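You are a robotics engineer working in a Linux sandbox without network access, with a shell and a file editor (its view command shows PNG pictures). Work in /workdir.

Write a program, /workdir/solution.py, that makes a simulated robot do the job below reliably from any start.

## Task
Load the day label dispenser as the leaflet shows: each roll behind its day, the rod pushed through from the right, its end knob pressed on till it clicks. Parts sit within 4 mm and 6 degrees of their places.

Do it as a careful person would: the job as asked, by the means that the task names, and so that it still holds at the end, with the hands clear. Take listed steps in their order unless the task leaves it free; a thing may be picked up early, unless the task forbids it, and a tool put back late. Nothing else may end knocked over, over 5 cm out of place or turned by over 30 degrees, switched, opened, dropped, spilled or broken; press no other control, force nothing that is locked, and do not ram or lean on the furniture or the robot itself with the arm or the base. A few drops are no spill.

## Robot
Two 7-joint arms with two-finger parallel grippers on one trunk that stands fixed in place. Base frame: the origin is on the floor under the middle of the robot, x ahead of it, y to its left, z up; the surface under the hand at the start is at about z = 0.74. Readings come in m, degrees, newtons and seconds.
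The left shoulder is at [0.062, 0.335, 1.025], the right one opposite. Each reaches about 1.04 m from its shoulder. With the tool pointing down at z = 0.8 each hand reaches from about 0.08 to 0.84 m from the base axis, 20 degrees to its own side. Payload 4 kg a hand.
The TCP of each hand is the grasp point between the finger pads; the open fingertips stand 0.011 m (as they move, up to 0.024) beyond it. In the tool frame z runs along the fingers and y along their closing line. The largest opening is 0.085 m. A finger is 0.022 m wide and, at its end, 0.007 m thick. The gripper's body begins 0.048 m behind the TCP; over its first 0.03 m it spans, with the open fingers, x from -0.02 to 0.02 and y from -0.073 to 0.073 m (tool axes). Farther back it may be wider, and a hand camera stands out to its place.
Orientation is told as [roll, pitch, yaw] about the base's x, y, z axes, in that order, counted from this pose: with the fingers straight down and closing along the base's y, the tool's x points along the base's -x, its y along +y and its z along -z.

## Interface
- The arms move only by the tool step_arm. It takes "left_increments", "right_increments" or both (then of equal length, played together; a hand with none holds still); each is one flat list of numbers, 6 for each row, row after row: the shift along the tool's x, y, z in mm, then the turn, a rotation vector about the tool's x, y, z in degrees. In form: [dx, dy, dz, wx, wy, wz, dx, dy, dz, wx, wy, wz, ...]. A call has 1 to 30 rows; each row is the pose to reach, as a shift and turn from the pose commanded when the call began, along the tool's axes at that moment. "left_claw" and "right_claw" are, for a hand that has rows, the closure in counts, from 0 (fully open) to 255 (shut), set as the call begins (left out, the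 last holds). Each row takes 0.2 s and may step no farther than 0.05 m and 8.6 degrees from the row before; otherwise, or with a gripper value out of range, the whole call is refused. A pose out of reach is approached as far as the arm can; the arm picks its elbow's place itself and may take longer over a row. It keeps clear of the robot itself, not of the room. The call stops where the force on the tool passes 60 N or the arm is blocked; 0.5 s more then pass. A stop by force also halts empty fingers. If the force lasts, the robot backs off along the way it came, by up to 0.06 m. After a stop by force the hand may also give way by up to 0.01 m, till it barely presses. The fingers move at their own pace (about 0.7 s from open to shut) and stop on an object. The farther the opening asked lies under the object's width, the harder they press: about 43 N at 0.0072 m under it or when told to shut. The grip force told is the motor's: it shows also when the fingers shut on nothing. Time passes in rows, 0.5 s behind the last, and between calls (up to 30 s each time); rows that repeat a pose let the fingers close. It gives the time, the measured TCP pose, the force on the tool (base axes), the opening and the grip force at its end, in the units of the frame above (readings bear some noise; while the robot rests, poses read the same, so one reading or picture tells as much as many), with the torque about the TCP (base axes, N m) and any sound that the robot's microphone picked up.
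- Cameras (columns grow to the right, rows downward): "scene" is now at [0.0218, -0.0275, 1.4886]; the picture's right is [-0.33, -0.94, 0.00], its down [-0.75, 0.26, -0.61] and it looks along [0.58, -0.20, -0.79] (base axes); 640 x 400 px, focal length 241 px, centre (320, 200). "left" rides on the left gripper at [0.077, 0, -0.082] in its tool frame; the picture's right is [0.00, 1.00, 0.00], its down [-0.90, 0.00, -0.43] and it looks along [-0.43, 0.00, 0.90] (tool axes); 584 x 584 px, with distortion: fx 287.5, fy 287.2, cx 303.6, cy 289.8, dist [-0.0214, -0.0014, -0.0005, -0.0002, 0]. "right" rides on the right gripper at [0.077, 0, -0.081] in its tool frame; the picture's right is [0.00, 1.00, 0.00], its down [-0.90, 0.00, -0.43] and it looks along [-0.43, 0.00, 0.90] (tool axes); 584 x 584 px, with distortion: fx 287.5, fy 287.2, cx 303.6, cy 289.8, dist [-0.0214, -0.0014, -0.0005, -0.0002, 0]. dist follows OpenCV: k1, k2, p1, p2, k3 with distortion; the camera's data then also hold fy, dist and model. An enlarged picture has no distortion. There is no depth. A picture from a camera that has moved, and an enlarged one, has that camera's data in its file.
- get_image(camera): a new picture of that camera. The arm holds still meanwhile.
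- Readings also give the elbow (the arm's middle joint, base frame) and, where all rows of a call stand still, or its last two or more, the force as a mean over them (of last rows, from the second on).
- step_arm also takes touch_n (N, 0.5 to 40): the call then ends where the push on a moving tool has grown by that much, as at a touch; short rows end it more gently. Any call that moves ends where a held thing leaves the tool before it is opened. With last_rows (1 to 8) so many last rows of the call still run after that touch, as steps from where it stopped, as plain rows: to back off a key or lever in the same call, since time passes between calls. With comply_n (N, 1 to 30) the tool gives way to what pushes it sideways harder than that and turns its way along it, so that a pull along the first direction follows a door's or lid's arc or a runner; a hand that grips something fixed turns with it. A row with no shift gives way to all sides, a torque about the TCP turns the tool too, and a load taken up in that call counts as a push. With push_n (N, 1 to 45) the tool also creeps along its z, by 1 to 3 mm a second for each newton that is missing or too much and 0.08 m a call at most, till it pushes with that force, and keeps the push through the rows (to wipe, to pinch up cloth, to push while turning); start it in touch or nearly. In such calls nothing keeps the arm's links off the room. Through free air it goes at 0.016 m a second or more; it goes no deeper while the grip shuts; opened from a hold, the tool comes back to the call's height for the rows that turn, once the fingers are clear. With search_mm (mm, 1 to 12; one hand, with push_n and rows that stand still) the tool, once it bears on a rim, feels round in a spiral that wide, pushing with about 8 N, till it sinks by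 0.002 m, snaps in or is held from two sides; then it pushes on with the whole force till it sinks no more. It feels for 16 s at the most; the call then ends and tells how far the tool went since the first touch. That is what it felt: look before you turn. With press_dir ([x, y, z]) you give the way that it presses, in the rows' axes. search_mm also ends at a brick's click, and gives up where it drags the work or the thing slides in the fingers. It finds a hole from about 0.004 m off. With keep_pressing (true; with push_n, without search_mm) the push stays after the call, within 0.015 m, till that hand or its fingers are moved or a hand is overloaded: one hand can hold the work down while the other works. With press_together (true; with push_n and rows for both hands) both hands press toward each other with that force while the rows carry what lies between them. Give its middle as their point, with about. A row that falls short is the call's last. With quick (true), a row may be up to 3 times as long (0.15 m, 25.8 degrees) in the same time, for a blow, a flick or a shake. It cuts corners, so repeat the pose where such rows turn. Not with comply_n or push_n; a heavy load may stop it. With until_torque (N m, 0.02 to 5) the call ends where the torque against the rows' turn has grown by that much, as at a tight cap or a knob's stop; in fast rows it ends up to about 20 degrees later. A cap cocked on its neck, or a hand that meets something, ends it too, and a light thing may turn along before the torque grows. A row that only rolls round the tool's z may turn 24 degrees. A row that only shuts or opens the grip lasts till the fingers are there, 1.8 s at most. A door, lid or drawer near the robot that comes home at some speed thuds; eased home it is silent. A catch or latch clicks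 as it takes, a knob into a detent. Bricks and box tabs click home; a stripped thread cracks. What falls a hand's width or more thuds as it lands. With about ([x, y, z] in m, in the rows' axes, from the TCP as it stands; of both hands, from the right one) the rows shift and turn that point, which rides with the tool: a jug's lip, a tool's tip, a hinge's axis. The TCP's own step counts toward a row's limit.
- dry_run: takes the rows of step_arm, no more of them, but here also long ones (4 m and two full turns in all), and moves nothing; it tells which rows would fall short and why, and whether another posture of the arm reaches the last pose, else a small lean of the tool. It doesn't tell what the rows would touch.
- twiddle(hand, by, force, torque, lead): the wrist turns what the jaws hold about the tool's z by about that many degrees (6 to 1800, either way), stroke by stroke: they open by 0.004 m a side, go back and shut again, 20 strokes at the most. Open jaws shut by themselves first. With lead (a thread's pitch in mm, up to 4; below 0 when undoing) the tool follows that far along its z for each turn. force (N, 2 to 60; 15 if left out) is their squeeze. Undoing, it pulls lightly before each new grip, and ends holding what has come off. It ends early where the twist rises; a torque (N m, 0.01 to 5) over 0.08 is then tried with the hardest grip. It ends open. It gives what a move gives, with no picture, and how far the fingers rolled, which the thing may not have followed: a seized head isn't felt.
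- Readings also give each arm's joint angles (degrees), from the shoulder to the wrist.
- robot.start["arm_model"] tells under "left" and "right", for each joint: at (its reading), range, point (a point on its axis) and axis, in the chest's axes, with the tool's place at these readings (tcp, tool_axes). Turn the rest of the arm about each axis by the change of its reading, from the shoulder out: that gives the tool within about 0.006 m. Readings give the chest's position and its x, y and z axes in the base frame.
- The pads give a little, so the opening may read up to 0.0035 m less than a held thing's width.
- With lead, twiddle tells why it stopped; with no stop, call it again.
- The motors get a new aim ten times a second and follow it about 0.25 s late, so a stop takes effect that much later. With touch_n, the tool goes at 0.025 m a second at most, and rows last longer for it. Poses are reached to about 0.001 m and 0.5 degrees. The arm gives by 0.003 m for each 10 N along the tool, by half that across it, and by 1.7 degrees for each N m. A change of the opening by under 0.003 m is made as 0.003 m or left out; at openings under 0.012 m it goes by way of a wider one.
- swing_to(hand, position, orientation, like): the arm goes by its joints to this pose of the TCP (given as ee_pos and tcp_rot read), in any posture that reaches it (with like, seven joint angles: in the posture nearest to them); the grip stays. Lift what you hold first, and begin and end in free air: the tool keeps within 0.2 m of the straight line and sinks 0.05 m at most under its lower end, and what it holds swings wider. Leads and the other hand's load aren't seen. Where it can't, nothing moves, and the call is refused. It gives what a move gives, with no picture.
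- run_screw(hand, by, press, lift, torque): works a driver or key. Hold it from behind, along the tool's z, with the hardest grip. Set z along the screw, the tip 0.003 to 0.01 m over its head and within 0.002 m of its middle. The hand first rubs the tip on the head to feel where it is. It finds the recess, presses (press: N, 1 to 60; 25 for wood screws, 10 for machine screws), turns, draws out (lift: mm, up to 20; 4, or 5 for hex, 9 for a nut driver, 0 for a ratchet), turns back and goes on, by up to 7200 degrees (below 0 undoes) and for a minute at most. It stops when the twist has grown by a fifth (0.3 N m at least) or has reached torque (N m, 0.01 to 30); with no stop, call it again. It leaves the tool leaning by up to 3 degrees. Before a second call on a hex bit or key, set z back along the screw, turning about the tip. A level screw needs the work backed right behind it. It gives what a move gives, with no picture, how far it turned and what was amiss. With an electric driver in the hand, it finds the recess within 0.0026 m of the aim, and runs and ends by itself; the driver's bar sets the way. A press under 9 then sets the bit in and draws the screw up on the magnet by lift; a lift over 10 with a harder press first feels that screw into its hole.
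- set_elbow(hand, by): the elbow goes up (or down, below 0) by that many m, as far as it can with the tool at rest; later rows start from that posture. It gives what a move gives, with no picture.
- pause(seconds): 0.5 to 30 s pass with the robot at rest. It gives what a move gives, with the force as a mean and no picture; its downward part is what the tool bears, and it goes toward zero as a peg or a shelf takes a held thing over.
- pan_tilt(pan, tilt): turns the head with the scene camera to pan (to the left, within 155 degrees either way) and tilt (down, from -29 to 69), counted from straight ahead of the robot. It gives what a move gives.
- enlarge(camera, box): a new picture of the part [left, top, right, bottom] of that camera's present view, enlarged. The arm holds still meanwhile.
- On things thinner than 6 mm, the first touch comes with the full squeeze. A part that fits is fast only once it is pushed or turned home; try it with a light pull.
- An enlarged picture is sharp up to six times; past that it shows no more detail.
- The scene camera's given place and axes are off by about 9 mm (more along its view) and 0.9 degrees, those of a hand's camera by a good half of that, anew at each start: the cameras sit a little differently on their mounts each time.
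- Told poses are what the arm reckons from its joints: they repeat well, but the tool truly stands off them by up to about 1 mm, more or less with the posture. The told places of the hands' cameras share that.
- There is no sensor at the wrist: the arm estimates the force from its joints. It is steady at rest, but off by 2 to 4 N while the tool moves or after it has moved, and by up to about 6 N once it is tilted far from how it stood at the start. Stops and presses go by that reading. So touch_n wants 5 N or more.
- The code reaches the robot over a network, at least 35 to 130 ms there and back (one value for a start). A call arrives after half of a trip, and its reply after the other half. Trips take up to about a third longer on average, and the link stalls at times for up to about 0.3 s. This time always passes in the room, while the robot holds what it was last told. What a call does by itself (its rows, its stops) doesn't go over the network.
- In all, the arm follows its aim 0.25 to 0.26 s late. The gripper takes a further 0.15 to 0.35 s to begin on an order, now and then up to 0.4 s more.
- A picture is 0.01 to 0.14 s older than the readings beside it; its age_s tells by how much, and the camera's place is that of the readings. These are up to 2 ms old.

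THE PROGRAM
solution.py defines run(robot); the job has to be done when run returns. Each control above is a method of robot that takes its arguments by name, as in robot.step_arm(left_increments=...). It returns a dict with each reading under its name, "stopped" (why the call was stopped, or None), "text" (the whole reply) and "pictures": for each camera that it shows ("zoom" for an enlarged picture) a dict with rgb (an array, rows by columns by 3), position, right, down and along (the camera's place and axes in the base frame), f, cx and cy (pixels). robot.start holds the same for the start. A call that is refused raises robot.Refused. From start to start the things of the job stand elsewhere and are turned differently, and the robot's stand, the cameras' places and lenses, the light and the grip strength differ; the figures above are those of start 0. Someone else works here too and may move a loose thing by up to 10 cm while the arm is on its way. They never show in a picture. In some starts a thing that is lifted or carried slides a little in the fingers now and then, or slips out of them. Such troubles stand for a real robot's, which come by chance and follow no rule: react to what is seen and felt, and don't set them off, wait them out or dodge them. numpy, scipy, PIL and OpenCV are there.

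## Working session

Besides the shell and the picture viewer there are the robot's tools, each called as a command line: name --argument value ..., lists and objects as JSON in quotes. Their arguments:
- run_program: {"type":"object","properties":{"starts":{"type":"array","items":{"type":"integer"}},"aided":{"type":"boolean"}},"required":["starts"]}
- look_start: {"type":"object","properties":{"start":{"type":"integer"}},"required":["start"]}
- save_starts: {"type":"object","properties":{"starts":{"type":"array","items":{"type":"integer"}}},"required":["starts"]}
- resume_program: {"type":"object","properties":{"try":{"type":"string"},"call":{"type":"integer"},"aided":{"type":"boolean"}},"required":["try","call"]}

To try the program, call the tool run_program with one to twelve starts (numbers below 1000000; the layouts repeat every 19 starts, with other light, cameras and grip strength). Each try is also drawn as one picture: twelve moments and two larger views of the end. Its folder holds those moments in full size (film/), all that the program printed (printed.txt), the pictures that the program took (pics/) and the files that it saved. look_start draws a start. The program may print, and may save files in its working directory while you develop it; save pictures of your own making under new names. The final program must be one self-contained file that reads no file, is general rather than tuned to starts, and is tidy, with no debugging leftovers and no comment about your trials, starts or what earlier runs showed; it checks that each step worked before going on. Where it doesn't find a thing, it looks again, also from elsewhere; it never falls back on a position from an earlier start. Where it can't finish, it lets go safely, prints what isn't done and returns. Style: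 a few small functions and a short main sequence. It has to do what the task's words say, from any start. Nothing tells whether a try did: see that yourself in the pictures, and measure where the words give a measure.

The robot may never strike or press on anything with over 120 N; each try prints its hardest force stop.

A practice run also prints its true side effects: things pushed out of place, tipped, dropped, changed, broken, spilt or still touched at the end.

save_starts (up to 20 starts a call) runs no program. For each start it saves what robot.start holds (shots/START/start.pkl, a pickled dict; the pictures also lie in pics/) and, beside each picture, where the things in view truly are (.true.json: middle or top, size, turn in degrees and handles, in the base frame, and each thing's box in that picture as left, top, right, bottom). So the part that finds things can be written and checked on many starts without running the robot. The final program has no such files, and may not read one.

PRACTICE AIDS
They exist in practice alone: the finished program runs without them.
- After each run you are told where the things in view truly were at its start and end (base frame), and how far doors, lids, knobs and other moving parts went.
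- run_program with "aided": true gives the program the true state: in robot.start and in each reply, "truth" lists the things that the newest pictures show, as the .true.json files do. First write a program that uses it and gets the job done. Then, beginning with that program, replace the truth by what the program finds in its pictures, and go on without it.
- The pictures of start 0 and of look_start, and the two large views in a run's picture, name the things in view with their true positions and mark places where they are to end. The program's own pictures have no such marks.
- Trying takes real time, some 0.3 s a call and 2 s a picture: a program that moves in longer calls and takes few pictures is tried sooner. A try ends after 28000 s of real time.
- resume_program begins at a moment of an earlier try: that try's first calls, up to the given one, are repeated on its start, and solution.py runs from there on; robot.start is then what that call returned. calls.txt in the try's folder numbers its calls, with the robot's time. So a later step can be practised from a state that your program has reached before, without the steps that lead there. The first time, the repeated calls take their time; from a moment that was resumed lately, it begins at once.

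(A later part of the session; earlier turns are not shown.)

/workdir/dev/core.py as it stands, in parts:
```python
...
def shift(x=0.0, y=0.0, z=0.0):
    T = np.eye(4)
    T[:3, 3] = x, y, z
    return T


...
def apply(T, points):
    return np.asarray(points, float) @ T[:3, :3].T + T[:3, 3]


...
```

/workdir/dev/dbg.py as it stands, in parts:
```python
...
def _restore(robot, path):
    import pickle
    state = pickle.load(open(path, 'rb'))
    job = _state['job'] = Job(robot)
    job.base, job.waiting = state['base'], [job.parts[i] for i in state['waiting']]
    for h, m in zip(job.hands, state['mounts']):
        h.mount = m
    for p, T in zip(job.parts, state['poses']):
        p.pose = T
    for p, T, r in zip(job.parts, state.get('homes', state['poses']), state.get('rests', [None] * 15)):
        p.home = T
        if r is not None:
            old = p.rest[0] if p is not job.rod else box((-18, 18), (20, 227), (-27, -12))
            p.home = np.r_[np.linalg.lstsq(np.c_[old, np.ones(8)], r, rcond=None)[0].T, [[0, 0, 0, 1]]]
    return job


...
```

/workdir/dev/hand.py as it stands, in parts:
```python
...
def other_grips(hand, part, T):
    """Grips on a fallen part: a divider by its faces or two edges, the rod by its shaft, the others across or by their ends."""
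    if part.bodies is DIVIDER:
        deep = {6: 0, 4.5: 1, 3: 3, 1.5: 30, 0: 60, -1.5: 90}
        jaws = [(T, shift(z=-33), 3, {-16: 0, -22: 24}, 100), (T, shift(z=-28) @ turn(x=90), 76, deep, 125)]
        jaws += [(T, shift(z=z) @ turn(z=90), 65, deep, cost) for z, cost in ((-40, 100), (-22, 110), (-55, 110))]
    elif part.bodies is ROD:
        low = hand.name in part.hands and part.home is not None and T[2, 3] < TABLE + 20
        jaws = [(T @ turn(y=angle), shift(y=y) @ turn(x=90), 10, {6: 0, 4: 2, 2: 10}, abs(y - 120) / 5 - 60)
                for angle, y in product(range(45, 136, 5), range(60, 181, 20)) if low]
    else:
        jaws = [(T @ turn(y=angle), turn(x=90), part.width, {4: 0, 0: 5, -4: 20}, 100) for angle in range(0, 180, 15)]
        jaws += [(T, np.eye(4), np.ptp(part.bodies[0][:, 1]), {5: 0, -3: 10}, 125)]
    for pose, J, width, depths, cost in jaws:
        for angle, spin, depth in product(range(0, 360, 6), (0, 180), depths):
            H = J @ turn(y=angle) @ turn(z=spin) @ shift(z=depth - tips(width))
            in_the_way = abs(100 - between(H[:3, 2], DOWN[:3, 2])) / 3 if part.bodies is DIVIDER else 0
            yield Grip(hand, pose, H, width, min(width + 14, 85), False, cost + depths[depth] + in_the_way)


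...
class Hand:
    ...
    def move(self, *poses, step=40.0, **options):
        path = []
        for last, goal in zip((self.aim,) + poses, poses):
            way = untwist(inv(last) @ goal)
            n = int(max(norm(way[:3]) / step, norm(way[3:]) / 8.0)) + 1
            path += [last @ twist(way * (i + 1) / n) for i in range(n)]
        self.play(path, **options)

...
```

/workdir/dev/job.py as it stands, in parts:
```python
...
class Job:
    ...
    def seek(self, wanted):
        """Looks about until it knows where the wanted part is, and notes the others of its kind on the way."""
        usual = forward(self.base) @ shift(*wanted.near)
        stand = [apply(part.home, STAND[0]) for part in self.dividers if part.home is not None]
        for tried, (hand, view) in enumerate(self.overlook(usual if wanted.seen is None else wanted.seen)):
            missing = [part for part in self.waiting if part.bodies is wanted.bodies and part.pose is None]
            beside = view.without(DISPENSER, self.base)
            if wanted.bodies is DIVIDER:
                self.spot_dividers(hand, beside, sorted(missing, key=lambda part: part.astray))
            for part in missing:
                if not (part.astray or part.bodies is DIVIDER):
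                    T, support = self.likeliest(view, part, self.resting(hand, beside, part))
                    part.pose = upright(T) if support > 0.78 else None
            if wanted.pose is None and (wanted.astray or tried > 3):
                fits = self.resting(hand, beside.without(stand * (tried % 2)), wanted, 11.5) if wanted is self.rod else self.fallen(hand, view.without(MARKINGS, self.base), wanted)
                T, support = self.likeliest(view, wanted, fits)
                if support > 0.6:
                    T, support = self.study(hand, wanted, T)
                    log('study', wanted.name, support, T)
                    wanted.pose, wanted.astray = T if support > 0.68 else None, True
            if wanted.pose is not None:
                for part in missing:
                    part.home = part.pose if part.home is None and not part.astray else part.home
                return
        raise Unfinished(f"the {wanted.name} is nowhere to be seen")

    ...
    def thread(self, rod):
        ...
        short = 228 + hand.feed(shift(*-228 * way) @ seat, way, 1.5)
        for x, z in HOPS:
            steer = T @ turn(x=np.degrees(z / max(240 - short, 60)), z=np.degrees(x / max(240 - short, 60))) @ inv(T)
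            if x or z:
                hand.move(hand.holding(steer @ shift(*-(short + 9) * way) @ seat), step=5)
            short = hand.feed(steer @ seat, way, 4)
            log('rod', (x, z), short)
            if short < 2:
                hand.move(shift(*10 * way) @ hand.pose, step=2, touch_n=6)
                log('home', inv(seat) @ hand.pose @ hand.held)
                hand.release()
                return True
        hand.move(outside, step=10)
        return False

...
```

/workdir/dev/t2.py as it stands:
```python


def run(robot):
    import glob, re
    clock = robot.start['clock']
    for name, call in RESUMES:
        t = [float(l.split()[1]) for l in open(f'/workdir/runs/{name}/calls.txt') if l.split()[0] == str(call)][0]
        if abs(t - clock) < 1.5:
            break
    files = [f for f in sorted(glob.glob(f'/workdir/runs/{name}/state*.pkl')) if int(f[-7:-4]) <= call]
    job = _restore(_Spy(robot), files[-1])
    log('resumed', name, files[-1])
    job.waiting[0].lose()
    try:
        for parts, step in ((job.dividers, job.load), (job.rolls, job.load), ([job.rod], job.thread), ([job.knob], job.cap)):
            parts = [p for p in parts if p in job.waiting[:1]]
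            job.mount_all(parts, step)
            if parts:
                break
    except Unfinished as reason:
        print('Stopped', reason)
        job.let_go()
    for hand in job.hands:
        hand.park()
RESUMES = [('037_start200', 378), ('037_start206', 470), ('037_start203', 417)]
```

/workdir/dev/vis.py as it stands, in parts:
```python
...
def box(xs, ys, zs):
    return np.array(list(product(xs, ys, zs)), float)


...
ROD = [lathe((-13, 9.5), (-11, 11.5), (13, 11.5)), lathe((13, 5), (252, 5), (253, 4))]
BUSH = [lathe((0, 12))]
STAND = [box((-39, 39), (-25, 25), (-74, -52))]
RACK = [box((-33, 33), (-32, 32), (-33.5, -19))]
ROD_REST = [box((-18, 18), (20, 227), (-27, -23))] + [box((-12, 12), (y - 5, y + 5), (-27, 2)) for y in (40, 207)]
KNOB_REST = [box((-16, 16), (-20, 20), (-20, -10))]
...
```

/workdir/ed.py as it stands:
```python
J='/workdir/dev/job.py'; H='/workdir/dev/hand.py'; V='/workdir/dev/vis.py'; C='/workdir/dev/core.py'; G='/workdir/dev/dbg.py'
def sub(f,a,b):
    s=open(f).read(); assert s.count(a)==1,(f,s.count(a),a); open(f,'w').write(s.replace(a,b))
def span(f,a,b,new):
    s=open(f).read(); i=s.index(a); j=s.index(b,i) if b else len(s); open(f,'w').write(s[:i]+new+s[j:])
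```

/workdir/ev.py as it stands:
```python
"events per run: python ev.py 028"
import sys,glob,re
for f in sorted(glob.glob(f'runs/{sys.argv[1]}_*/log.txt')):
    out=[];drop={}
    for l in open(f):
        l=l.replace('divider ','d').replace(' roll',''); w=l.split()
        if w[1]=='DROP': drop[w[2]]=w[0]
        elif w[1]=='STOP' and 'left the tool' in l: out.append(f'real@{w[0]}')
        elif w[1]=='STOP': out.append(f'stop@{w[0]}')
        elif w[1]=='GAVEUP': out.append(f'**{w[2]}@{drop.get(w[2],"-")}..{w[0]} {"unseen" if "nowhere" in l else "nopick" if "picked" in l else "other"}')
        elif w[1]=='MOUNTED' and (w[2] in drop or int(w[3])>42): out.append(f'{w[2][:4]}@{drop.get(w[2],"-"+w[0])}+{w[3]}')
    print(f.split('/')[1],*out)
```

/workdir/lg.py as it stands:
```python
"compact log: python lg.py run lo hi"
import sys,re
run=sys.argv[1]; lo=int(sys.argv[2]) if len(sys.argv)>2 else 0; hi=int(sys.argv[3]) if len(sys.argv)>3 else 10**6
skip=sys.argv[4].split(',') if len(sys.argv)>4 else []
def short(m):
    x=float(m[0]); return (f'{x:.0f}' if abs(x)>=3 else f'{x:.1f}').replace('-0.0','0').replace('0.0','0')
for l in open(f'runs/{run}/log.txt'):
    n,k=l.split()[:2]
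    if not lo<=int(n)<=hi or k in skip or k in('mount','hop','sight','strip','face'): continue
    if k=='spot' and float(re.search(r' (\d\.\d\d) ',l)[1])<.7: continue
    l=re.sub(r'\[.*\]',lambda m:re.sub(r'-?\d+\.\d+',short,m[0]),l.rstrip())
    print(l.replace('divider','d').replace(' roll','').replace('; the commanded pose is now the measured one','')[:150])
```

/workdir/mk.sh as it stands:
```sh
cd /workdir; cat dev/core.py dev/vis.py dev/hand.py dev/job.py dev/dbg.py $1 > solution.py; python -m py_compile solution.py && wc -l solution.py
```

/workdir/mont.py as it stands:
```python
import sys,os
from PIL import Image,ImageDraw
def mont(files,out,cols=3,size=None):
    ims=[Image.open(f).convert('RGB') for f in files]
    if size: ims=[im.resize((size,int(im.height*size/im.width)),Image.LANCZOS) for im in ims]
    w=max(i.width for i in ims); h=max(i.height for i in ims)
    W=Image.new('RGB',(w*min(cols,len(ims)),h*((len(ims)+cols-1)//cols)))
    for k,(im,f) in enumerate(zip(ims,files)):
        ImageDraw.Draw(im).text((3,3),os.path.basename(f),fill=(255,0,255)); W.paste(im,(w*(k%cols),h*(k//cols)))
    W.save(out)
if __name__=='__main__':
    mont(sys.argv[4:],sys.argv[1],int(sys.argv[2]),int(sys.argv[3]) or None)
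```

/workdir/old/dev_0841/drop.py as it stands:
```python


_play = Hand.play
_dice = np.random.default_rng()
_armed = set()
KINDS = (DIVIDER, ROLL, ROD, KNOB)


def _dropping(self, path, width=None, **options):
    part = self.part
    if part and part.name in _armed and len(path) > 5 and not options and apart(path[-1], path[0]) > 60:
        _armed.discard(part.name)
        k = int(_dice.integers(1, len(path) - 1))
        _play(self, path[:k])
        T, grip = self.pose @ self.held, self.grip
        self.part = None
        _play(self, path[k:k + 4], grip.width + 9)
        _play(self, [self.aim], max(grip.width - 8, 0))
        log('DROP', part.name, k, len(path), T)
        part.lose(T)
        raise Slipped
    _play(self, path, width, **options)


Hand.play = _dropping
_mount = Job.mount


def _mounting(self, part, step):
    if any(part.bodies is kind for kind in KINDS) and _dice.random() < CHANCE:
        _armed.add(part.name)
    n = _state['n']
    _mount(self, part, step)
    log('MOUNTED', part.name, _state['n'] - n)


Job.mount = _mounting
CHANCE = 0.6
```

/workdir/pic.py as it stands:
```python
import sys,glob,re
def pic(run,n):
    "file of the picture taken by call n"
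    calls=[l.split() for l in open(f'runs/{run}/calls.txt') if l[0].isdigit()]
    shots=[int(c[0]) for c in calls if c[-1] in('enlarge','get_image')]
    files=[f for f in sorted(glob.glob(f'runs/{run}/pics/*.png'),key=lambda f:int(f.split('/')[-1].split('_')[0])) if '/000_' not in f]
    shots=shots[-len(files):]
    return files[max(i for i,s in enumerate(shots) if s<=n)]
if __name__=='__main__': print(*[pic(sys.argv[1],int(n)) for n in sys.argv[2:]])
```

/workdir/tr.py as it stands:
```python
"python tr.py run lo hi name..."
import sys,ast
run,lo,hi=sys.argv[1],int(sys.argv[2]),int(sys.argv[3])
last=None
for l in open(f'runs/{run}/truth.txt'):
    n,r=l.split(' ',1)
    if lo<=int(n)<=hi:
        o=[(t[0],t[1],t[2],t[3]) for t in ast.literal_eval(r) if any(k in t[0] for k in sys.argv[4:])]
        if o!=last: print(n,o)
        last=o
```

View /tmp/a.png

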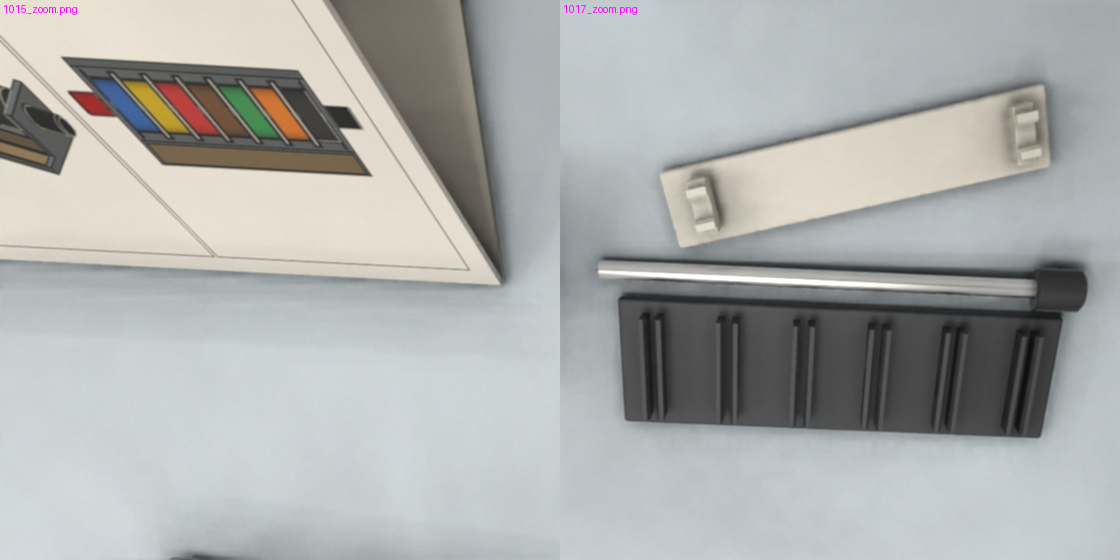

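```bash
cd /workdir && cat > e_x.py <<'EOF'
from ed import *
sub(V, "STAND = [box((-39, 39), (-25, 25), (-74, -52))]", "STAND = [box((-38, 38), (-22, 22), (-74, -67)), box((-33, 33), (-7, 7), (-74, -52))]")
sub(V, "ROD_REST = [box((-18, 18), (20, 227), (-27, -23))] + [box((-12, 12), (y - 5, y + 5), (-27, 2)) for y in (40, 207)]",
       "ROD_REST = [box((-22, 22), (20, 227), (-27, -23))] + [box((-14, 14), (y - 6, y + 6), (-27, 0)) for y in (40, 207)]")
sub(H, "min(width + 14, 85), False", "min(width + (8 if part.bodies is ROD else 14), 85), False")
sub(J, "stand = [apply(part.home, STAND[0]) for part in self.dividers if part.home is not None]", "stand = [apply(part.home, body) for part in self.dividers if part.home is not None for body in STAND]")
sub(J, "hand.move(shift(*10 * way) @ hand.pose, step=2, touch_n=6)", "hand.move(shift(*14 * way) @ hand.pose, step=2, touch_n=6)")
sub(G, "old = p.rest[0] if p is not job.rod else box((-18, 18), (20, 227), (-27, -12))", "old = box((-39, 39), (-25, 25), (-74, -52)) if p in job.dividers else p.rest[0] if p is not job.rod else box((-18, 18), (20, 227), (-27, -12))")
EOF
python e_x.py && sh mk.sh dev/t2.py
```

```text
1491 solution.py
```

resume_program --try "037_start203" --call 417 --aided true

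```text
start 203: the program ran to its end; ended at 758 s after 59 calls; force stops 0; side effects: none; picture: runs/041_start203/film.png
truly, at the start (base frame, m): label dispenser middle [0.57, 0.064, 0.768], turned -84.0 degrees; roll divider middle [0.507, -0.105, 0.786], turned -92.0 degrees; roll divider middle [0.505, -0.147, 0.786], turned -92.0 degrees; roll divider middle [0.503, -0.189, 0.786], turned -92.0 degrees; roll divider middle [0.502, -0.231, 0.786], turned -92.0 degrees; roll divider middle [0.5, -0.273, 0.786], turned -92.0 degrees; roll divider middle [0.498, -0.315, 0.786], turned -92.0 degrees; monday label roll middle [0.4, 0.205, 0.773], turned -86.0 degrees; tuesday label roll middle [0.417, 0.038, 0.773], turned -86.0 degrees; wednesday label roll middle [0.382, 0.372, 0.773], turned -86.0 degrees; thursday label roll middle [0.411, 0.094, 0.773], turned -86.0 degrees; friday label roll middle [0.388, 0.317, 0.773], turned -86.0 degrees; saturday label roll middle [0.406, 0.15, 0.773], turned -86.0 degrees; sunday label roll middle [0.394, 0.261, 0.773], turned -86.0 degrees; dispenser rod middle [0.614, -0.224, 0.767], turned -167.0 degrees; end knob middle [0.509, 0.321, 0.76], turned 12.0 degrees
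truly, at the end (base frame, m): label dispenser middle [0.572, 0.073, 0.768], turned -96.0 degrees; roll divider middle [0.59, 0.149, 0.788], turned -96.0 degrees; roll divider middle [0.573, -0.005, 0.788], turned -96.0 degrees; roll divider middle [0.586, 0.118, 0.788], turned -96.0 degrees; roll divider middle [0.582, 0.087, 0.788], turned -97.0 degrees; roll divider middle [0.579, 0.057, 0.788], turned -96.0 degrees; roll divider middle [0.576, 0.025, 0.788], turned -96.0 degrees; monday label roll middle [0.59, 0.164, 0.776], turned 174.0 degrees; tuesday label roll middle [0.586, 0.134, 0.776], turned -7.0 degrees; wednesday label roll middle [0.582, 0.103, 0.776], turned 174.0 degrees; thursday label roll middle [0.582, 0.072, 0.776], turned 174.0 degrees; friday label roll middle [0.579, 0.041, 0.776], turned 174.0 degrees; saturday label roll middle [0.576, 0.01, 0.776], turned 174.0 degrees; sunday label roll middle [0.572, -0.02, 0.776], turned 174.0 degrees; dispenser rod middle [0.58, 0.066, 0.777], turned 174.0 degrees; end knob middle [0.509, 0.321, 0.76], turned 12.0 degrees
```

```bash
cd /workdir && python lg.py 041_start203 0 99 print | tail -9; python tr.py 041_start203 0 99 "label dispenser"
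```

```text
33 choose rod True [right 23 32] [642 -343 766 2.7 -21 12]
38 reach rod [-0.1 -0.2 0.6 -0.1 0 0.1]
39 grip 22.9
44 reach dispenser [0.2 -1.7 0.6 0.1 0.2 0.1]
45 grip 74.1
47 held rod 0.87 22.9 [0.5 1.3 1.0 -0.5 0 0.3]
48 bush 1.00 [0.5 0 0.2 0 0 0]
52 rod [0 0] 0.18
53 home [0.2 6 0.4 0 -0.4 0]
2 [('label dispenser', [0.571, 0.066, 0.768], -97.0, 0)]
46 [('label dispenser', [0.571, 0.067, 0.768], -96.0, 0)]
48 [('label dispenser', [0.57, 0.067, 0.768], -96.0, 0)]
```

```bash
cd /workdir && sh mk.sh dev/drop.py
```

```text
1507 solution.py
```

run_program --starts '[210,211,212,213,214,215,216,217,218]' --aided true

```text
start 210: the program ran to its end; ended at 1178 s after 664 calls; force stops 0; side effects: none; picture: runs/042_start210/film.png
truly, at the start (base frame, m): label dispenser middle [0.65, 0.094, 0.768], turned -101.0 degrees; roll divider middle [0.6, -0.152, 0.786], turned -98.0 degrees; roll divider middle [0.594, -0.194, 0.786], turned -98.0 degrees; roll divider middle [0.588, -0.235, 0.786], turned -98.0 degrees; roll divider middle [0.582, -0.277, 0.786], turned -98.0 degrees; roll divider middle [0.577, -0.318, 0.786], turned -98.0 degrees; roll divider middle [0.571, -0.36, 0.786], turned -98.0 degrees; monday label roll middle [0.513, 0.107, 0.773], turned -88.0 degrees; tuesday label roll middle [0.511, -0.061, 0.773], turned -88.0 degrees; wednesday label roll middle [0.515, 0.275, 0.773], turned -89.0 degrees; thursday label roll middle [0.512, -0.005, 0.773], turned -89.0 degrees; friday label roll middle [0.515, 0.219, 0.773], turned -88.0 degrees; saturday label roll middle [0.513, 0.051, 0.773], turned -88.0 degrees; sunday label roll middle [0.514, 0.163, 0.773], turned -89.0 degrees; dispenser rod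 middle [0.724, -0.182, 0.767], turned -157.0 degrees; end knob middle [0.728, 0.311, 0.76], turned -26.0 degrees
truly, at the end (base frame, m): label dispenser middle [0.651, 0.1, 0.768], turned -101.0 degrees; roll divider middle [0.675, 0.174, 0.788], turned -101.0 degrees; roll divider middle [0.669, 0.143, 0.788], turned -101.0 degrees; roll divider middle [0.662, 0.113, 0.788], turned -101.0 degrees; roll divider middle [0.644, 0.022, 0.788], turned -101.0 degrees; roll divider middle [0.657, 0.082, 0.788], turned -101.0 degrees; roll divider middle [0.652, 0.052, 0.788], turned -101.0 degrees; monday label roll middle [0.677, 0.19, 0.776], turned -13.0 degrees; tuesday label roll middle [0.671, 0.159, 0.776], turned 169.0 degrees; wednesday label roll middle [0.665, 0.127, 0.775], turned 166.0 degrees; thursday label roll middle [0.661, 0.097, 0.776], turned 169.0 degrees; friday label roll middle [0.654, 0.068, 0.776], turned 169.0 degrees; saturday label roll middle [0.65, 0.037, 0.775], turned 170.0 degrees; sunday label roll middle [0.642, 0.005, 0.775], turned 166.0 degrees; dispenser rod middle [0.659, 0.092, 0.777], turned 169.0 degrees; end knob middle [0.684, 0.223, 0.777], turned -11.0 degrees

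start 211: the program ran to its end; ended at 1470 s after 874 calls; force stops 0; side effects: none; picture: runs/042_start211/film.png
truly, at the start (base frame, m): label dispenser middle [0.608, 0.096, 0.768], turned -93.0 degrees; roll divider middle [0.534, -0.094, 0.786], turned -97.0 degrees; roll divider middle [0.528, -0.136, 0.786], turned -97.0 degrees; roll divider middle [0.523, -0.177, 0.786], turned -97.0 degrees; roll divider middle [0.517, -0.219, 0.786], turned -97.0 degrees; roll divider middle [0.512, -0.261, 0.786], turned -97.0 degrees; roll divider middle [0.506, -0.302, 0.786], turned -97.0 degrees; monday label roll middle [0.463, 0.159, 0.773], turned -87.0 degrees; tuesday label roll middle [0.459, -0.009, 0.773], turned -89.0 degrees; wednesday label roll middle [0.468, 0.327, 0.773], turned -89.0 degrees; thursday label roll middle [0.46, 0.047, 0.773], turned -89.0 degrees; friday label roll middle [0.466, 0.271, 0.773], turned -87.0 degrees; saturday label roll middle [0.462, 0.103, 0.773], turned -87.0 degrees; sunday label roll middle [0.465, 0.215, 0.773], turned -89.0 degrees; dispenser rod middle [0.729, -0.228, 0.767], turned 178.0 degrees; end knob middle [0.754, 0.254, 0.76], turned -6.0 degrees
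truly, at the end (base frame, m): label dispenser middle [0.608, 0.101, 0.768], turned -93.0 degrees; roll divider middle [0.622, 0.178, 0.788], turned 87.0 degrees; roll divider middle [0.62, 0.147, 0.788], turned -93.0 degrees; roll divider middle [0.618, 0.116, 0.788], turned -93.0 degrees; roll divider middle [0.616, 0.085, 0.788], turned -93.0 degrees; roll divider middle [0.615, 0.054, 0.788], turned -93.0 degrees; roll divider middle [0.613, 0.023, 0.788], turned -93.0 degrees; monday label roll middle [0.62, 0.194, 0.776], turned 176.0 degrees; tuesday label roll middle [0.621, 0.164, 0.775], turned 175.0 degrees; wednesday label roll middle [0.618, 0.131, 0.776], turned -3.0 degrees; thursday label roll middle [0.618, 0.102, 0.775], turned 175.0 degrees; friday label roll middle [0.616, 0.069, 0.776], turned 177.0 degrees; saturday label roll middle [0.615, 0.039, 0.776], turned 177.0 degrees; sunday label roll middle [0.612, 0.007, 0.776], turned -3.0 degrees; dispenser rod middle [0.617, 0.094, 0.777], turned 177.0 degrees; end knob middle [0.624, 0.228, 0.777], turned -3.0 degrees

start 212: the program ran to its end; ended at 762 s after 459 calls; force stops 0; side effects: none; picture: runs/042_start212/film.png
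truly, at the start (base frame, m): label dispenser middle [0.61, 0.026, 0.768], turned -92.0 degrees; roll divider middle [0.515, -0.191, 0.786], turned -96.0 degrees; roll divider middle [0.511, -0.232, 0.786], turned -96.0 degrees; roll divider middle [0.506, -0.274, 0.786], turned -96.0 degrees; roll divider middle [0.502, -0.316, 0.786], turned -96.0 degrees; roll divider middle [0.498, -0.358, 0.786], turned -96.0 degrees; roll divider middle [0.494, -0.4, 0.786], turned -96.0 degrees; monday label roll middle [0.419, 0.07, 0.773], turned -86.0 degrees; tuesday label roll middle [0.444, -0.096, 0.773], turned -86.0 degrees; wednesday label roll middle [0.394, 0.236, 0.773], turned -86.0 degrees; thursday label roll middle [0.436, -0.041, 0.773], turned -86.0 degrees; friday label roll middle [0.402, 0.181, 0.773], turned -86.0 degrees; saturday label roll middle [0.427, 0.014, 0.773], turned -86.0 degrees; sunday label roll middle [0.411, 0.125, 0.773], turned -86.0 degrees; dispenser rod middle [0.638, -0.277, 0.767], turned -171.0 degrees; end knob middle [0.537, 0.19, 0.76], turned -10.0 degrees
truly, at the end (base frame, m): label dispenser middle [0.61, 0.031, 0.768], turned -99.0 degrees; roll divider middle [0.631, 0.106, 0.788], turned -99.0 degrees; roll divider middle [0.626, 0.075, 0.788], turned -99.0 degrees; roll divider middle [0.621, 0.044, 0.788], turned -99.0 degrees; roll divider middle [0.617, 0.014, 0.788], turned -99.0 degrees; roll divider middle [0.612, -0.016, 0.788], turned -99.0 degrees; roll divider middle [0.607, -0.047, 0.788], turned -99.0 degrees; monday label roll middle [0.633, 0.122, 0.776], turned -10.0 degrees; tuesday label roll middle [0.627, 0.092, 0.776], turned 171.0 degrees; wednesday label roll middle [0.622, 0.059,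 0.776], turned -9.0 degrees; thursday label roll middle [0.618, 0.029, 0.776], turned -8.0 degrees; friday label roll middle [0.613, -0.002, 0.776], turned -9.0 degrees; saturday label roll middle [0.61, -0.033, 0.776], turned 171.0 degrees; sunday label roll middle [0.605, -0.063, 0.776], turned 171.0 degrees; dispenser rod middle [0.618, 0.023, 0.777], turned 171.0 degrees; end knob middle [0.639, 0.156, 0.777], turned -9.0 degrees

start 213: the program ran to its end; ended at 698 s after 423 calls; force stops 0; side effects: none; picture: runs/042_start213/film.png
truly, at the start (base frame, m): label dispenser middle [0.649, -0.075, 0.768], turned -95.0 degrees; roll divider middle [0.602, -0.265, 0.786], turned -71.0 degrees; roll divider middle [0.616, -0.305, 0.786], turned -71.0 degrees; roll divider middle [0.63, -0.344, 0.786], turned -71.0 degrees; roll divider middle [0.643, -0.384, 0.786], turned -71.0 degrees; roll divider middle [0.657, -0.424, 0.786], turned -71.0 degrees; roll divider middle [0.671, -0.463, 0.786], turned -71.0 degrees; monday label roll middle [0.49, 0.023, 0.773], turned -88.0 degrees; tuesday label roll middle [0.491, -0.145, 0.773], turned -88.0 degrees; wednesday label roll middle [0.489, 0.191, 0.773], turned -89.0 degrees; thursday label roll middle [0.49, -0.089, 0.773], turned -89.0 degrees; friday label roll middle [0.489, 0.135, 0.773], turned -88.0 degrees; saturday label roll middle [0.49, -0.033, 0.773], turned -88.0 degrees; sunday label roll middle [0.49, 0.079, 0.773], turned -89.0 degrees; dispenser rod middle [0.784, -0.349, 0.767], turned -170.0 degrees; end knob middle [0.617, 0.224, 0.76], turned -27.0 degrees
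truly, at the end (base frame, m): label dispenser middle [0.648, -0.068, 0.768], turned -94.0 degrees; roll divider middle [0.662, 0.008, 0.788], turned -95.0 degrees; roll divider middle [0.661, -0.023, 0.788], turned -94.0 degrees; roll divider middle [0.658, -0.054, 0.788], turned -94.0 degrees; roll divider middle [0.656, -0.085, 0.788], turned -94.0 degrees; roll divider middle [0.654, -0.115, 0.788], turned -94.0 degrees; roll divider middle [0.652, -0.146, 0.788], turned -94.0 degrees; monday label roll middle [0.667, 0.024, 0.775], turned -4.0 degrees; tuesday label roll middle [0.661, -0.008, 0.776], turned -4.0 degrees; wednesday label roll middle [0.66, -0.039, 0.775], turned 173.0 degrees; thursday label roll middle [0.658, -0.069, 0.775], turned 173.0 degrees; friday label roll middle [0.656, -0.101, 0.776], turned 176.0 degrees; saturday label roll middle [0.655, -0.131, 0.776], turned 176.0 degrees; sunday label roll middle [0.651, -0.161, 0.776], turned -4.0 degrees; dispenser rod middle [0.657, -0.077, 0.777], turned -4.0 degrees; end knob middle [0.667, 0.057, 0.777], turned -4.0 degrees

start 214: the program ran to its end; ended at 1368 s after 785 calls; force stops 0; side effects: none; picture: runs/042_start214/film.png
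truly, at the start (base frame, m): label dispenser middle [0.589, 0.196, 0.768], turned -87.0 degrees; roll divider middle [0.511, -0.097, 0.786], turned -99.0 degrees; roll divider middle [0.504, -0.138, 0.786], turned -99.0 degrees; roll divider middle [0.497, -0.18, 0.786], turned -99.0 degrees; roll divider middle [0.491, -0.221, 0.786], turned -99.0 degrees; roll divider middle [0.484, -0.263, 0.786], turned -99.0 degrees; roll divider middle [0.478, -0.304, 0.786], turned -99.0 degrees; monday label roll middle [0.417, 0.234, 0.773], turned 0.0 degrees; tuesday label roll middle [0.436, 0.067, 0.773], turned 0.0 degrees; wednesday label roll middle [0.397, 0.401, 0.773], turned 0.0 degrees; thursday label roll middle [0.43, 0.123, 0.773], turned 0.0 degrees; friday label roll middle [0.404, 0.345, 0.773], turned 0.0 degrees; saturday label roll middle [0.423, 0.178, 0.773], turned 0.0 degrees; sunday label roll middle [0.41, 0.289, 0.773], turned 0.0 degrees; dispenser rod middle [0.637, -0.154, 0.767], turned 162.0 degrees; end knob middle [0.563, 0.364, 0.76], turned -35.0 degrees
truly, at the end (base frame, m): label dispenser middle [0.589, 0.197, 0.768], turned -94.0 degrees; roll divider middle [0.604, 0.273, 0.788], turned -94.0 degrees; roll divider middle [0.592, 0.119, 0.788], turned -94.0 degrees; roll divider middle [0.6, 0.211, 0.788], turned 86.0 degrees; roll divider middle [0.602, 0.243, 0.788], turned -94.0 degrees; roll divider middle [0.598, 0.181, 0.788], turned -94.0 degrees; roll divider middle [0.594, 0.15, 0.788], turned -94.0 degrees; monday label roll middle [0.604, 0.289, 0.776], turned 176.0 degrees; tuesday label roll middle [0.602, 0.258, 0.776], turned 176.0 degrees; wednesday label roll middle [0.601, 0.227, 0.776], turned 176.0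 degrees; thursday label roll middle [0.598, 0.196, 0.776], turned 176.0 degrees; friday label roll middle [0.598, 0.164, 0.776], turned -4.0 degrees; saturday label roll middle [0.594, 0.135, 0.776], turned 176.0 degrees; sunday label roll middle [0.592, 0.103, 0.776], turned 177.0 degrees; dispenser rod middle [0.597, 0.19, 0.777], turned 176.0 degrees; end knob middle [0.606, 0.324, 0.777], turned -4.0 degrees

start 215: the program ran to its end; ended at 1265 s after 793 calls; force stops 0; side effects: none; picture: runs/042_start215/film.png
truly, at the start (base frame, m): label dispenser middle [0.544, 0.114, 0.768], turned -98.0 degrees; roll divider middle [0.421, -0.147, 0.786], turned -62.0 degrees; roll divider middle [0.441, -0.184, 0.786], turned -62.0 degrees; roll divider middle [0.461, -0.221, 0.786], turned -62.0 degrees; roll divider middle [0.481, -0.258, 0.786], turned -62.0 degrees; roll divider middle [0.501, -0.295, 0.786], turned -62.0 degrees; roll divider middle [0.52, -0.332, 0.786], turned -62.0 degrees; monday label roll middle [0.405, 0.253, 0.773], turned 0.0 degrees; tuesday label roll middle [0.389, 0.086, 0.773], turned 0.0 degrees; wednesday label roll middle [0.42, 0.42, 0.773], turned 0.0 degrees; thursday label roll middle [0.394, 0.142, 0.773], turned 0.0 degrees; friday label roll middle [0.415, 0.365, 0.773], turned 0.0 degrees; saturday label roll middle [0.4, 0.197, 0.773], turned 0.0 degrees; sunday label roll middle [0.41, 0.309, 0.773], turned 0.0 degrees; dispenser rod middle [0.694, -0.117, 0.767], turned -171.0 degrees; end knob middle [0.564, 0.305, 0.76], turned 3.0 degrees
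truly, at the end (base frame, m): label dispenser middle [0.544, 0.114, 0.768], turned -98.0 degrees; roll divider middle [0.564, 0.19, 0.788], turned -98.0 degrees; roll divider middle [0.56, 0.159, 0.788], turned -98.0 degrees; roll divider middle [0.556, 0.129, 0.788], turned -98.0 degrees; roll divider middle [0.552, 0.098, 0.788], turned -97.0 degrees; roll divider middle [0.548, 0.067, 0.788], turned -98.0 degrees; roll divider middle [0.543, 0.037, 0.788], turned -98.0 degrees; monday label roll middle [0.566, 0.205, 0.775], turned 172.0 degrees; tuesday label roll middle [0.563, 0.174, 0.775], turned 172.0 degrees; wednesday label roll middle [0.557, 0.143, 0.776], turned -8.0 degrees; thursday label roll middle [0.553, 0.112, 0.775], turned 172.0 degrees; friday label roll middle [0.55, 0.082, 0.775], turned 169.0 degrees; saturday label roll middle [0.547, 0.051, 0.776], turned 173.0 degrees; sunday label roll middle [0.54, 0.02, 0.775], turned 172.0 degrees; dispenser rod middle [0.535, -0.165, 0.76], turned 165.0 degrees; end knob middle [0.564, 0.305, 0.76], turned 3.0 degrees
Stopped: the rod is nowhere to be seen. Not in place: rod, knob.

start 216: the program ran to its end; ended at 775 s after 477 calls; force stops 0; side effects: none; picture: runs/042_start216/film.png
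truly, at the start (base frame, m): label dispenser middle [0.615, 0.196, 0.768], turned -111.0 degrees; roll divider middle [0.577, -0.075, 0.786], turned -79.0 degrees; roll divider middle [0.585, -0.116, 0.786], turned -79.0 degrees; roll divider middle [0.593, -0.157, 0.786], turned -79.0 degrees; roll divider middle [0.601, -0.198, 0.786], turned -79.0 degrees; roll divider middle [0.609, -0.24, 0.786], turned -79.0 degrees; roll divider middle [0.618, -0.281, 0.786], turned -79.0 degrees; monday label roll middle [0.446, 0.292, 0.773], turned -88.0 degrees; tuesday label roll middle [0.444, 0.124, 0.773], turned -88.0 degrees; wednesday label roll middle [0.448, 0.46, 0.773], turned -89.0 degrees; thursday label roll middle [0.444, 0.18, 0.773], turned -89.0 degrees; friday label roll middle [0.447, 0.404, 0.773], turned -88.0 degrees; saturday label roll middle [0.445, 0.236, 0.773], turned -88.0 degrees; sunday label roll middle [0.446, 0.348, 0.773], turned -89.0 degrees; dispenser rod middle [0.769, -0.062, 0.767], turned 176.0 degrees; end knob middle [0.638, 0.447, 0.76], turned -36.0 degrees
truly, at the end (base frame, m): label dispenser middle [0.605, 0.198, 0.768], turned -115.0 degrees; roll divider middle [0.647, 0.264, 0.788], turned -115.0 degrees; roll divider middle [0.634, 0.236, 0.788], turned -115.0 degrees; roll divider middle [0.621, 0.208, 0.788], turned -115.0 degrees; roll divider middle [0.608, 0.18, 0.788], turned -115.0 degrees; roll divider middle [0.581, 0.124, 0.788], turned 65.0 degrees; roll divider middle [0.594, 0.152, 0.788], turned -116.0 degrees; monday label roll middle [0.654, 0.278, 0.776], turned 155.0 degrees; tuesday label roll middle [0.641, 0.25, 0.776], turned 156.0 degrees; wednesday label roll middle [0.628, 0.221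, 0.776], turned 155.0 degrees; thursday label roll middle [0.616, 0.193, 0.776], turned 155.0 degrees; friday label roll middle [0.601, 0.166, 0.775], turned 152.0 degrees; saturday label roll middle [0.588, 0.137, 0.775], turned 152.0 degrees; sunday label roll middle [0.572, 0.11, 0.776], turned 155.0 degrees; dispenser rod middle [0.611, 0.188, 0.777], turned 155.0 degrees; end knob middle [0.668, 0.31, 0.777], turned -25.0 degrees

start 217: the program ran to its end; ended at 1030 s after 603 calls; force stops 0; side effects: none; picture: runs/042_start217/film.png
truly, at the start (base frame, m): label dispenser middle [0.714, -0.016, 0.768], turned -82.0 degrees; roll divider middle [0.544, -0.28, 0.786], turned -60.0 degrees; roll divider middle [0.565, -0.316, 0.786], turned -60.0 degrees; roll divider middle [0.586, -0.353, 0.786], turned -60.0 degrees; roll divider middle [0.608, -0.389, 0.786], turned -60.0 degrees; roll divider middle [0.629, -0.425, 0.786], turned -60.0 degrees; roll divider middle [0.65, -0.461, 0.786], turned -60.0 degrees; monday label roll middle [0.534, 0.096, 0.773], turned -86.0 degrees; tuesday label roll middle [0.523, -0.072, 0.773], turned -86.0 degrees; wednesday label roll middle [0.544, 0.263, 0.773], turned -88.0 degrees; thursday label roll middle [0.526, -0.016, 0.773], turned -88.0 degrees; friday label roll middle [0.541, 0.208, 0.773], turned -86.0 degrees; saturday label roll middle [0.53, 0.04, 0.773], turned -86.0 degrees; sunday label roll middle [0.537, 0.152, 0.773], turned -90.0 degrees; dispenser rod middle [0.751, -0.361, 0.767], turned 173.0 degrees; end knob middle [0.799, 0.205, 0.76], turned 17.0 degrees
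truly, at the end (base frame, m): label dispenser middle [0.712, -0.009, 0.768], turned -92.0 degrees; roll divider middle [0.724, 0.068, 0.788], turned -92.0 degrees; roll divider middle [0.724, 0.037, 0.788], turned -92.0 degrees; roll divider middle [0.719, -0.087, 0.788], turned 88.0 degrees; roll divider middle [0.722, 0.006, 0.788], turned -92.0 degrees; roll divider middle [0.719, -0.056, 0.788], turned -92.0 degrees; monday label roll middle [0.725, 0.083, 0.776], turned 178.0 degrees; tuesday label roll middle [0.723, 0.052, 0.776], turned 179.0 degrees; wednesday label roll middle [0.723, 0.021, 0.776], turned -3.0 degrees; thursday label roll middle [0.72, -0.01, 0.776], turned 178.0 degrees; friday label roll middle [0.723, -0.04, 0.776], turned 178.0 degrees; saturday label roll middle [0.722, -0.071, 0.776], turned 178.0 degrees; sunday label roll middle [0.721, -0.103, 0.776], turned 178.0 degrees; dispenser rod middle [0.721, -0.016, 0.777], turned 178.0 degrees; end knob middle [0.725, 0.118, 0.777], turned -2.0 degrees; divider stand middle [0.596, -0.369, 0.751], turned -60.0 degrees

start 218: the program ran to its end; ended at 927 s after 580 calls; force stops 0; side effects: none; picture: runs/042_start218/film.png
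truly, at the start (base frame, m): label dispenser middle [0.536, 0.175, 0.768], turned -95.0 degrees; roll divider middle [0.525, 0.0, 0.786], turned -100.0 degrees; roll divider middle [0.518, -0.041, 0.786], turned -100.0 degrees; roll divider middle [0.511, -0.082, 0.786], turned -100.0 degrees; roll divider middle [0.504, -0.124, 0.786], turned -100.0 degrees; roll divider middle [0.496, -0.165, 0.786], turned -100.0 degrees; roll divider middle [0.489, -0.206, 0.786], turned -100.0 degrees; monday label roll middle [0.403, 0.267, 0.773], turned 0.0 degrees; tuesday label roll middle [0.399, 0.099, 0.773], turned 0.0 degrees; wednesday label roll middle [0.408, 0.435, 0.773], turned 0.0 degrees; thursday label roll middle [0.4, 0.155, 0.773], turned 0.0 degrees; friday label roll middle [0.407, 0.379, 0.773], turned 0.0 degrees; saturday label roll middle [0.402, 0.211, 0.773], turned 0.0 degrees; sunday label roll middle [0.405, 0.323, 0.773], turned 0.0 degrees; dispenser rod middle [0.669, -0.048, 0.767], turned 174.0 degrees; end knob middle [0.589, 0.398, 0.76], turned -2.0 degrees
truly, at the end (base frame, m): label dispenser middle [0.536, 0.176, 0.768], turned -95.0 degrees; roll divider middle [0.552, 0.253, 0.788], turned -95.0 degrees; roll divider middle [0.549, 0.222, 0.788], turned -95.0 degrees; roll divider middle [0.547, 0.191, 0.788], turned -95.0 degrees; roll divider middle [0.545, 0.16, 0.788], turned -95.0 degrees; roll divider middle [0.542, 0.129, 0.788], turned -95.0 degrees; roll divider middle [0.539, 0.098, 0.788], turned -95.0 degrees; monday label roll middle [0.552, 0.268, 0.776], turned 175.0 degrees; tuesday label roll middle [0.552, 0.237, 0.776], turned 175.0 degrees; wednesday label roll middle [0.551, 0.206, 0.776], turned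 -5.0 degrees; thursday label roll middle [0.546, 0.174, 0.776], turned -5.0 degrees; friday label roll middle [0.543, 0.143, 0.775], turned 173.0 degrees; saturday label roll middle [0.541, 0.114, 0.776], turned 174.0 degrees; sunday label roll middle [0.539, 0.082, 0.776], turned 176.0 degrees; dispenser rod middle [0.545, 0.169, 0.777], turned 175.0 degrees; end knob middle [0.557, 0.303, 0.777], turned -5.0 degrees
```

```bash
cd /workdir; python ev.py 042
```

```text
042_start210 d1@78+62 d2@140+56 d4@217+60 Satu@428+50 Sund@479+14 rod@493+72 knob@565+110
042_start211 d1@81+64 d3@165+127 real@291 **d4@-..411 unseen d4@-523+72 Mond@535+14 knob@707+178
042_start212 d2@109+14 Tues@223+50 Thur@295+14 rod@370+60
042_start213 d6@177+13 Mond@191+51 knob@-422+46
042_start214 **d2@118..273 nopick d3@-430+157 d2@118+21 Frid@607+52 Sund@680+50
042_start215 d4@141+230 Thur@473+39 Frid@512+50 **rod@604..692 unseen **rod@604..792 unseen
042_start216 d6@200+79 Tues@300+13 Sund@393+13 rod@407+43
042_start217 real@245 d6@190+124 Tues@335+52 Thur@408+40 Sund@487+58
042_start218 d2@100+95 Mond@278+51 Wedn@348+50 rod@480+75
```

```bash
cd /workdir && grep "rod" runs/042_start215/log.txt | awk '$2!="spot" || $4>0.45' | cut -c1-100 | head -20; python tr.py 042_start215 604 612 rod; python mont.py /tmp/a.png 3 420 $(python pic.py 042_start215 606 607 608 609 610 611)
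```

```text
52 spot rod 1.00 [713.4 -235.5 766.4 0.00 0.00 8.9]
592 choose rod False [right 23 32.0] [713.4 -235.5 766.4 0.00 0.00 8.9]
597 hover rod right 23 32.0 0.95 [712.4 -233.9 764.3 0.00 0.00 8.9] [-0.72 1.7 -2.2 0.00 0.00 0.00]
599 reach rod [0.32 1.10 1.07 -0.11 0.00 -0.03]
604 DROP rod 8 9 [524.4 -282.1 820.2 0.12 0.26 -7.8]
615 spot rod 0.56 [433.6 192.7 751.4 0.00 0.00 -6.4]
649 spot rod 0.47 [837.1 55.5 751.3 0.00 0.00 -4.4]
657 spot rod 0.48 [430.4 99.3 766.6 0.00 0.00 -5.3]
661 spot rod 0.52 [420.0 89.7 751.5 0.00 0.00 -5.3]
692 GAVEUP rod 100 the rod is nowhere to be seen
705 spot rod 0.57 [443.1 -187.8 751.1 0.00 0.00 -61.4]
732 spot rod 0.50 [310.1 185.5 752.0 -0.00 -0.00 -178.0]
738 spot rod 0.46 [835.4 55.2 751.5 0.00 0.00 -4.0]
777 spot rod 0.48 [435.5 229.1 751.5 0.00 0.00 172.9]
792 GAVEUP rod 100 the rod is nowhere to be seen
606 [('dispenser rod', [0.535, -0.165, 0.76], 165.0, 97)]
```

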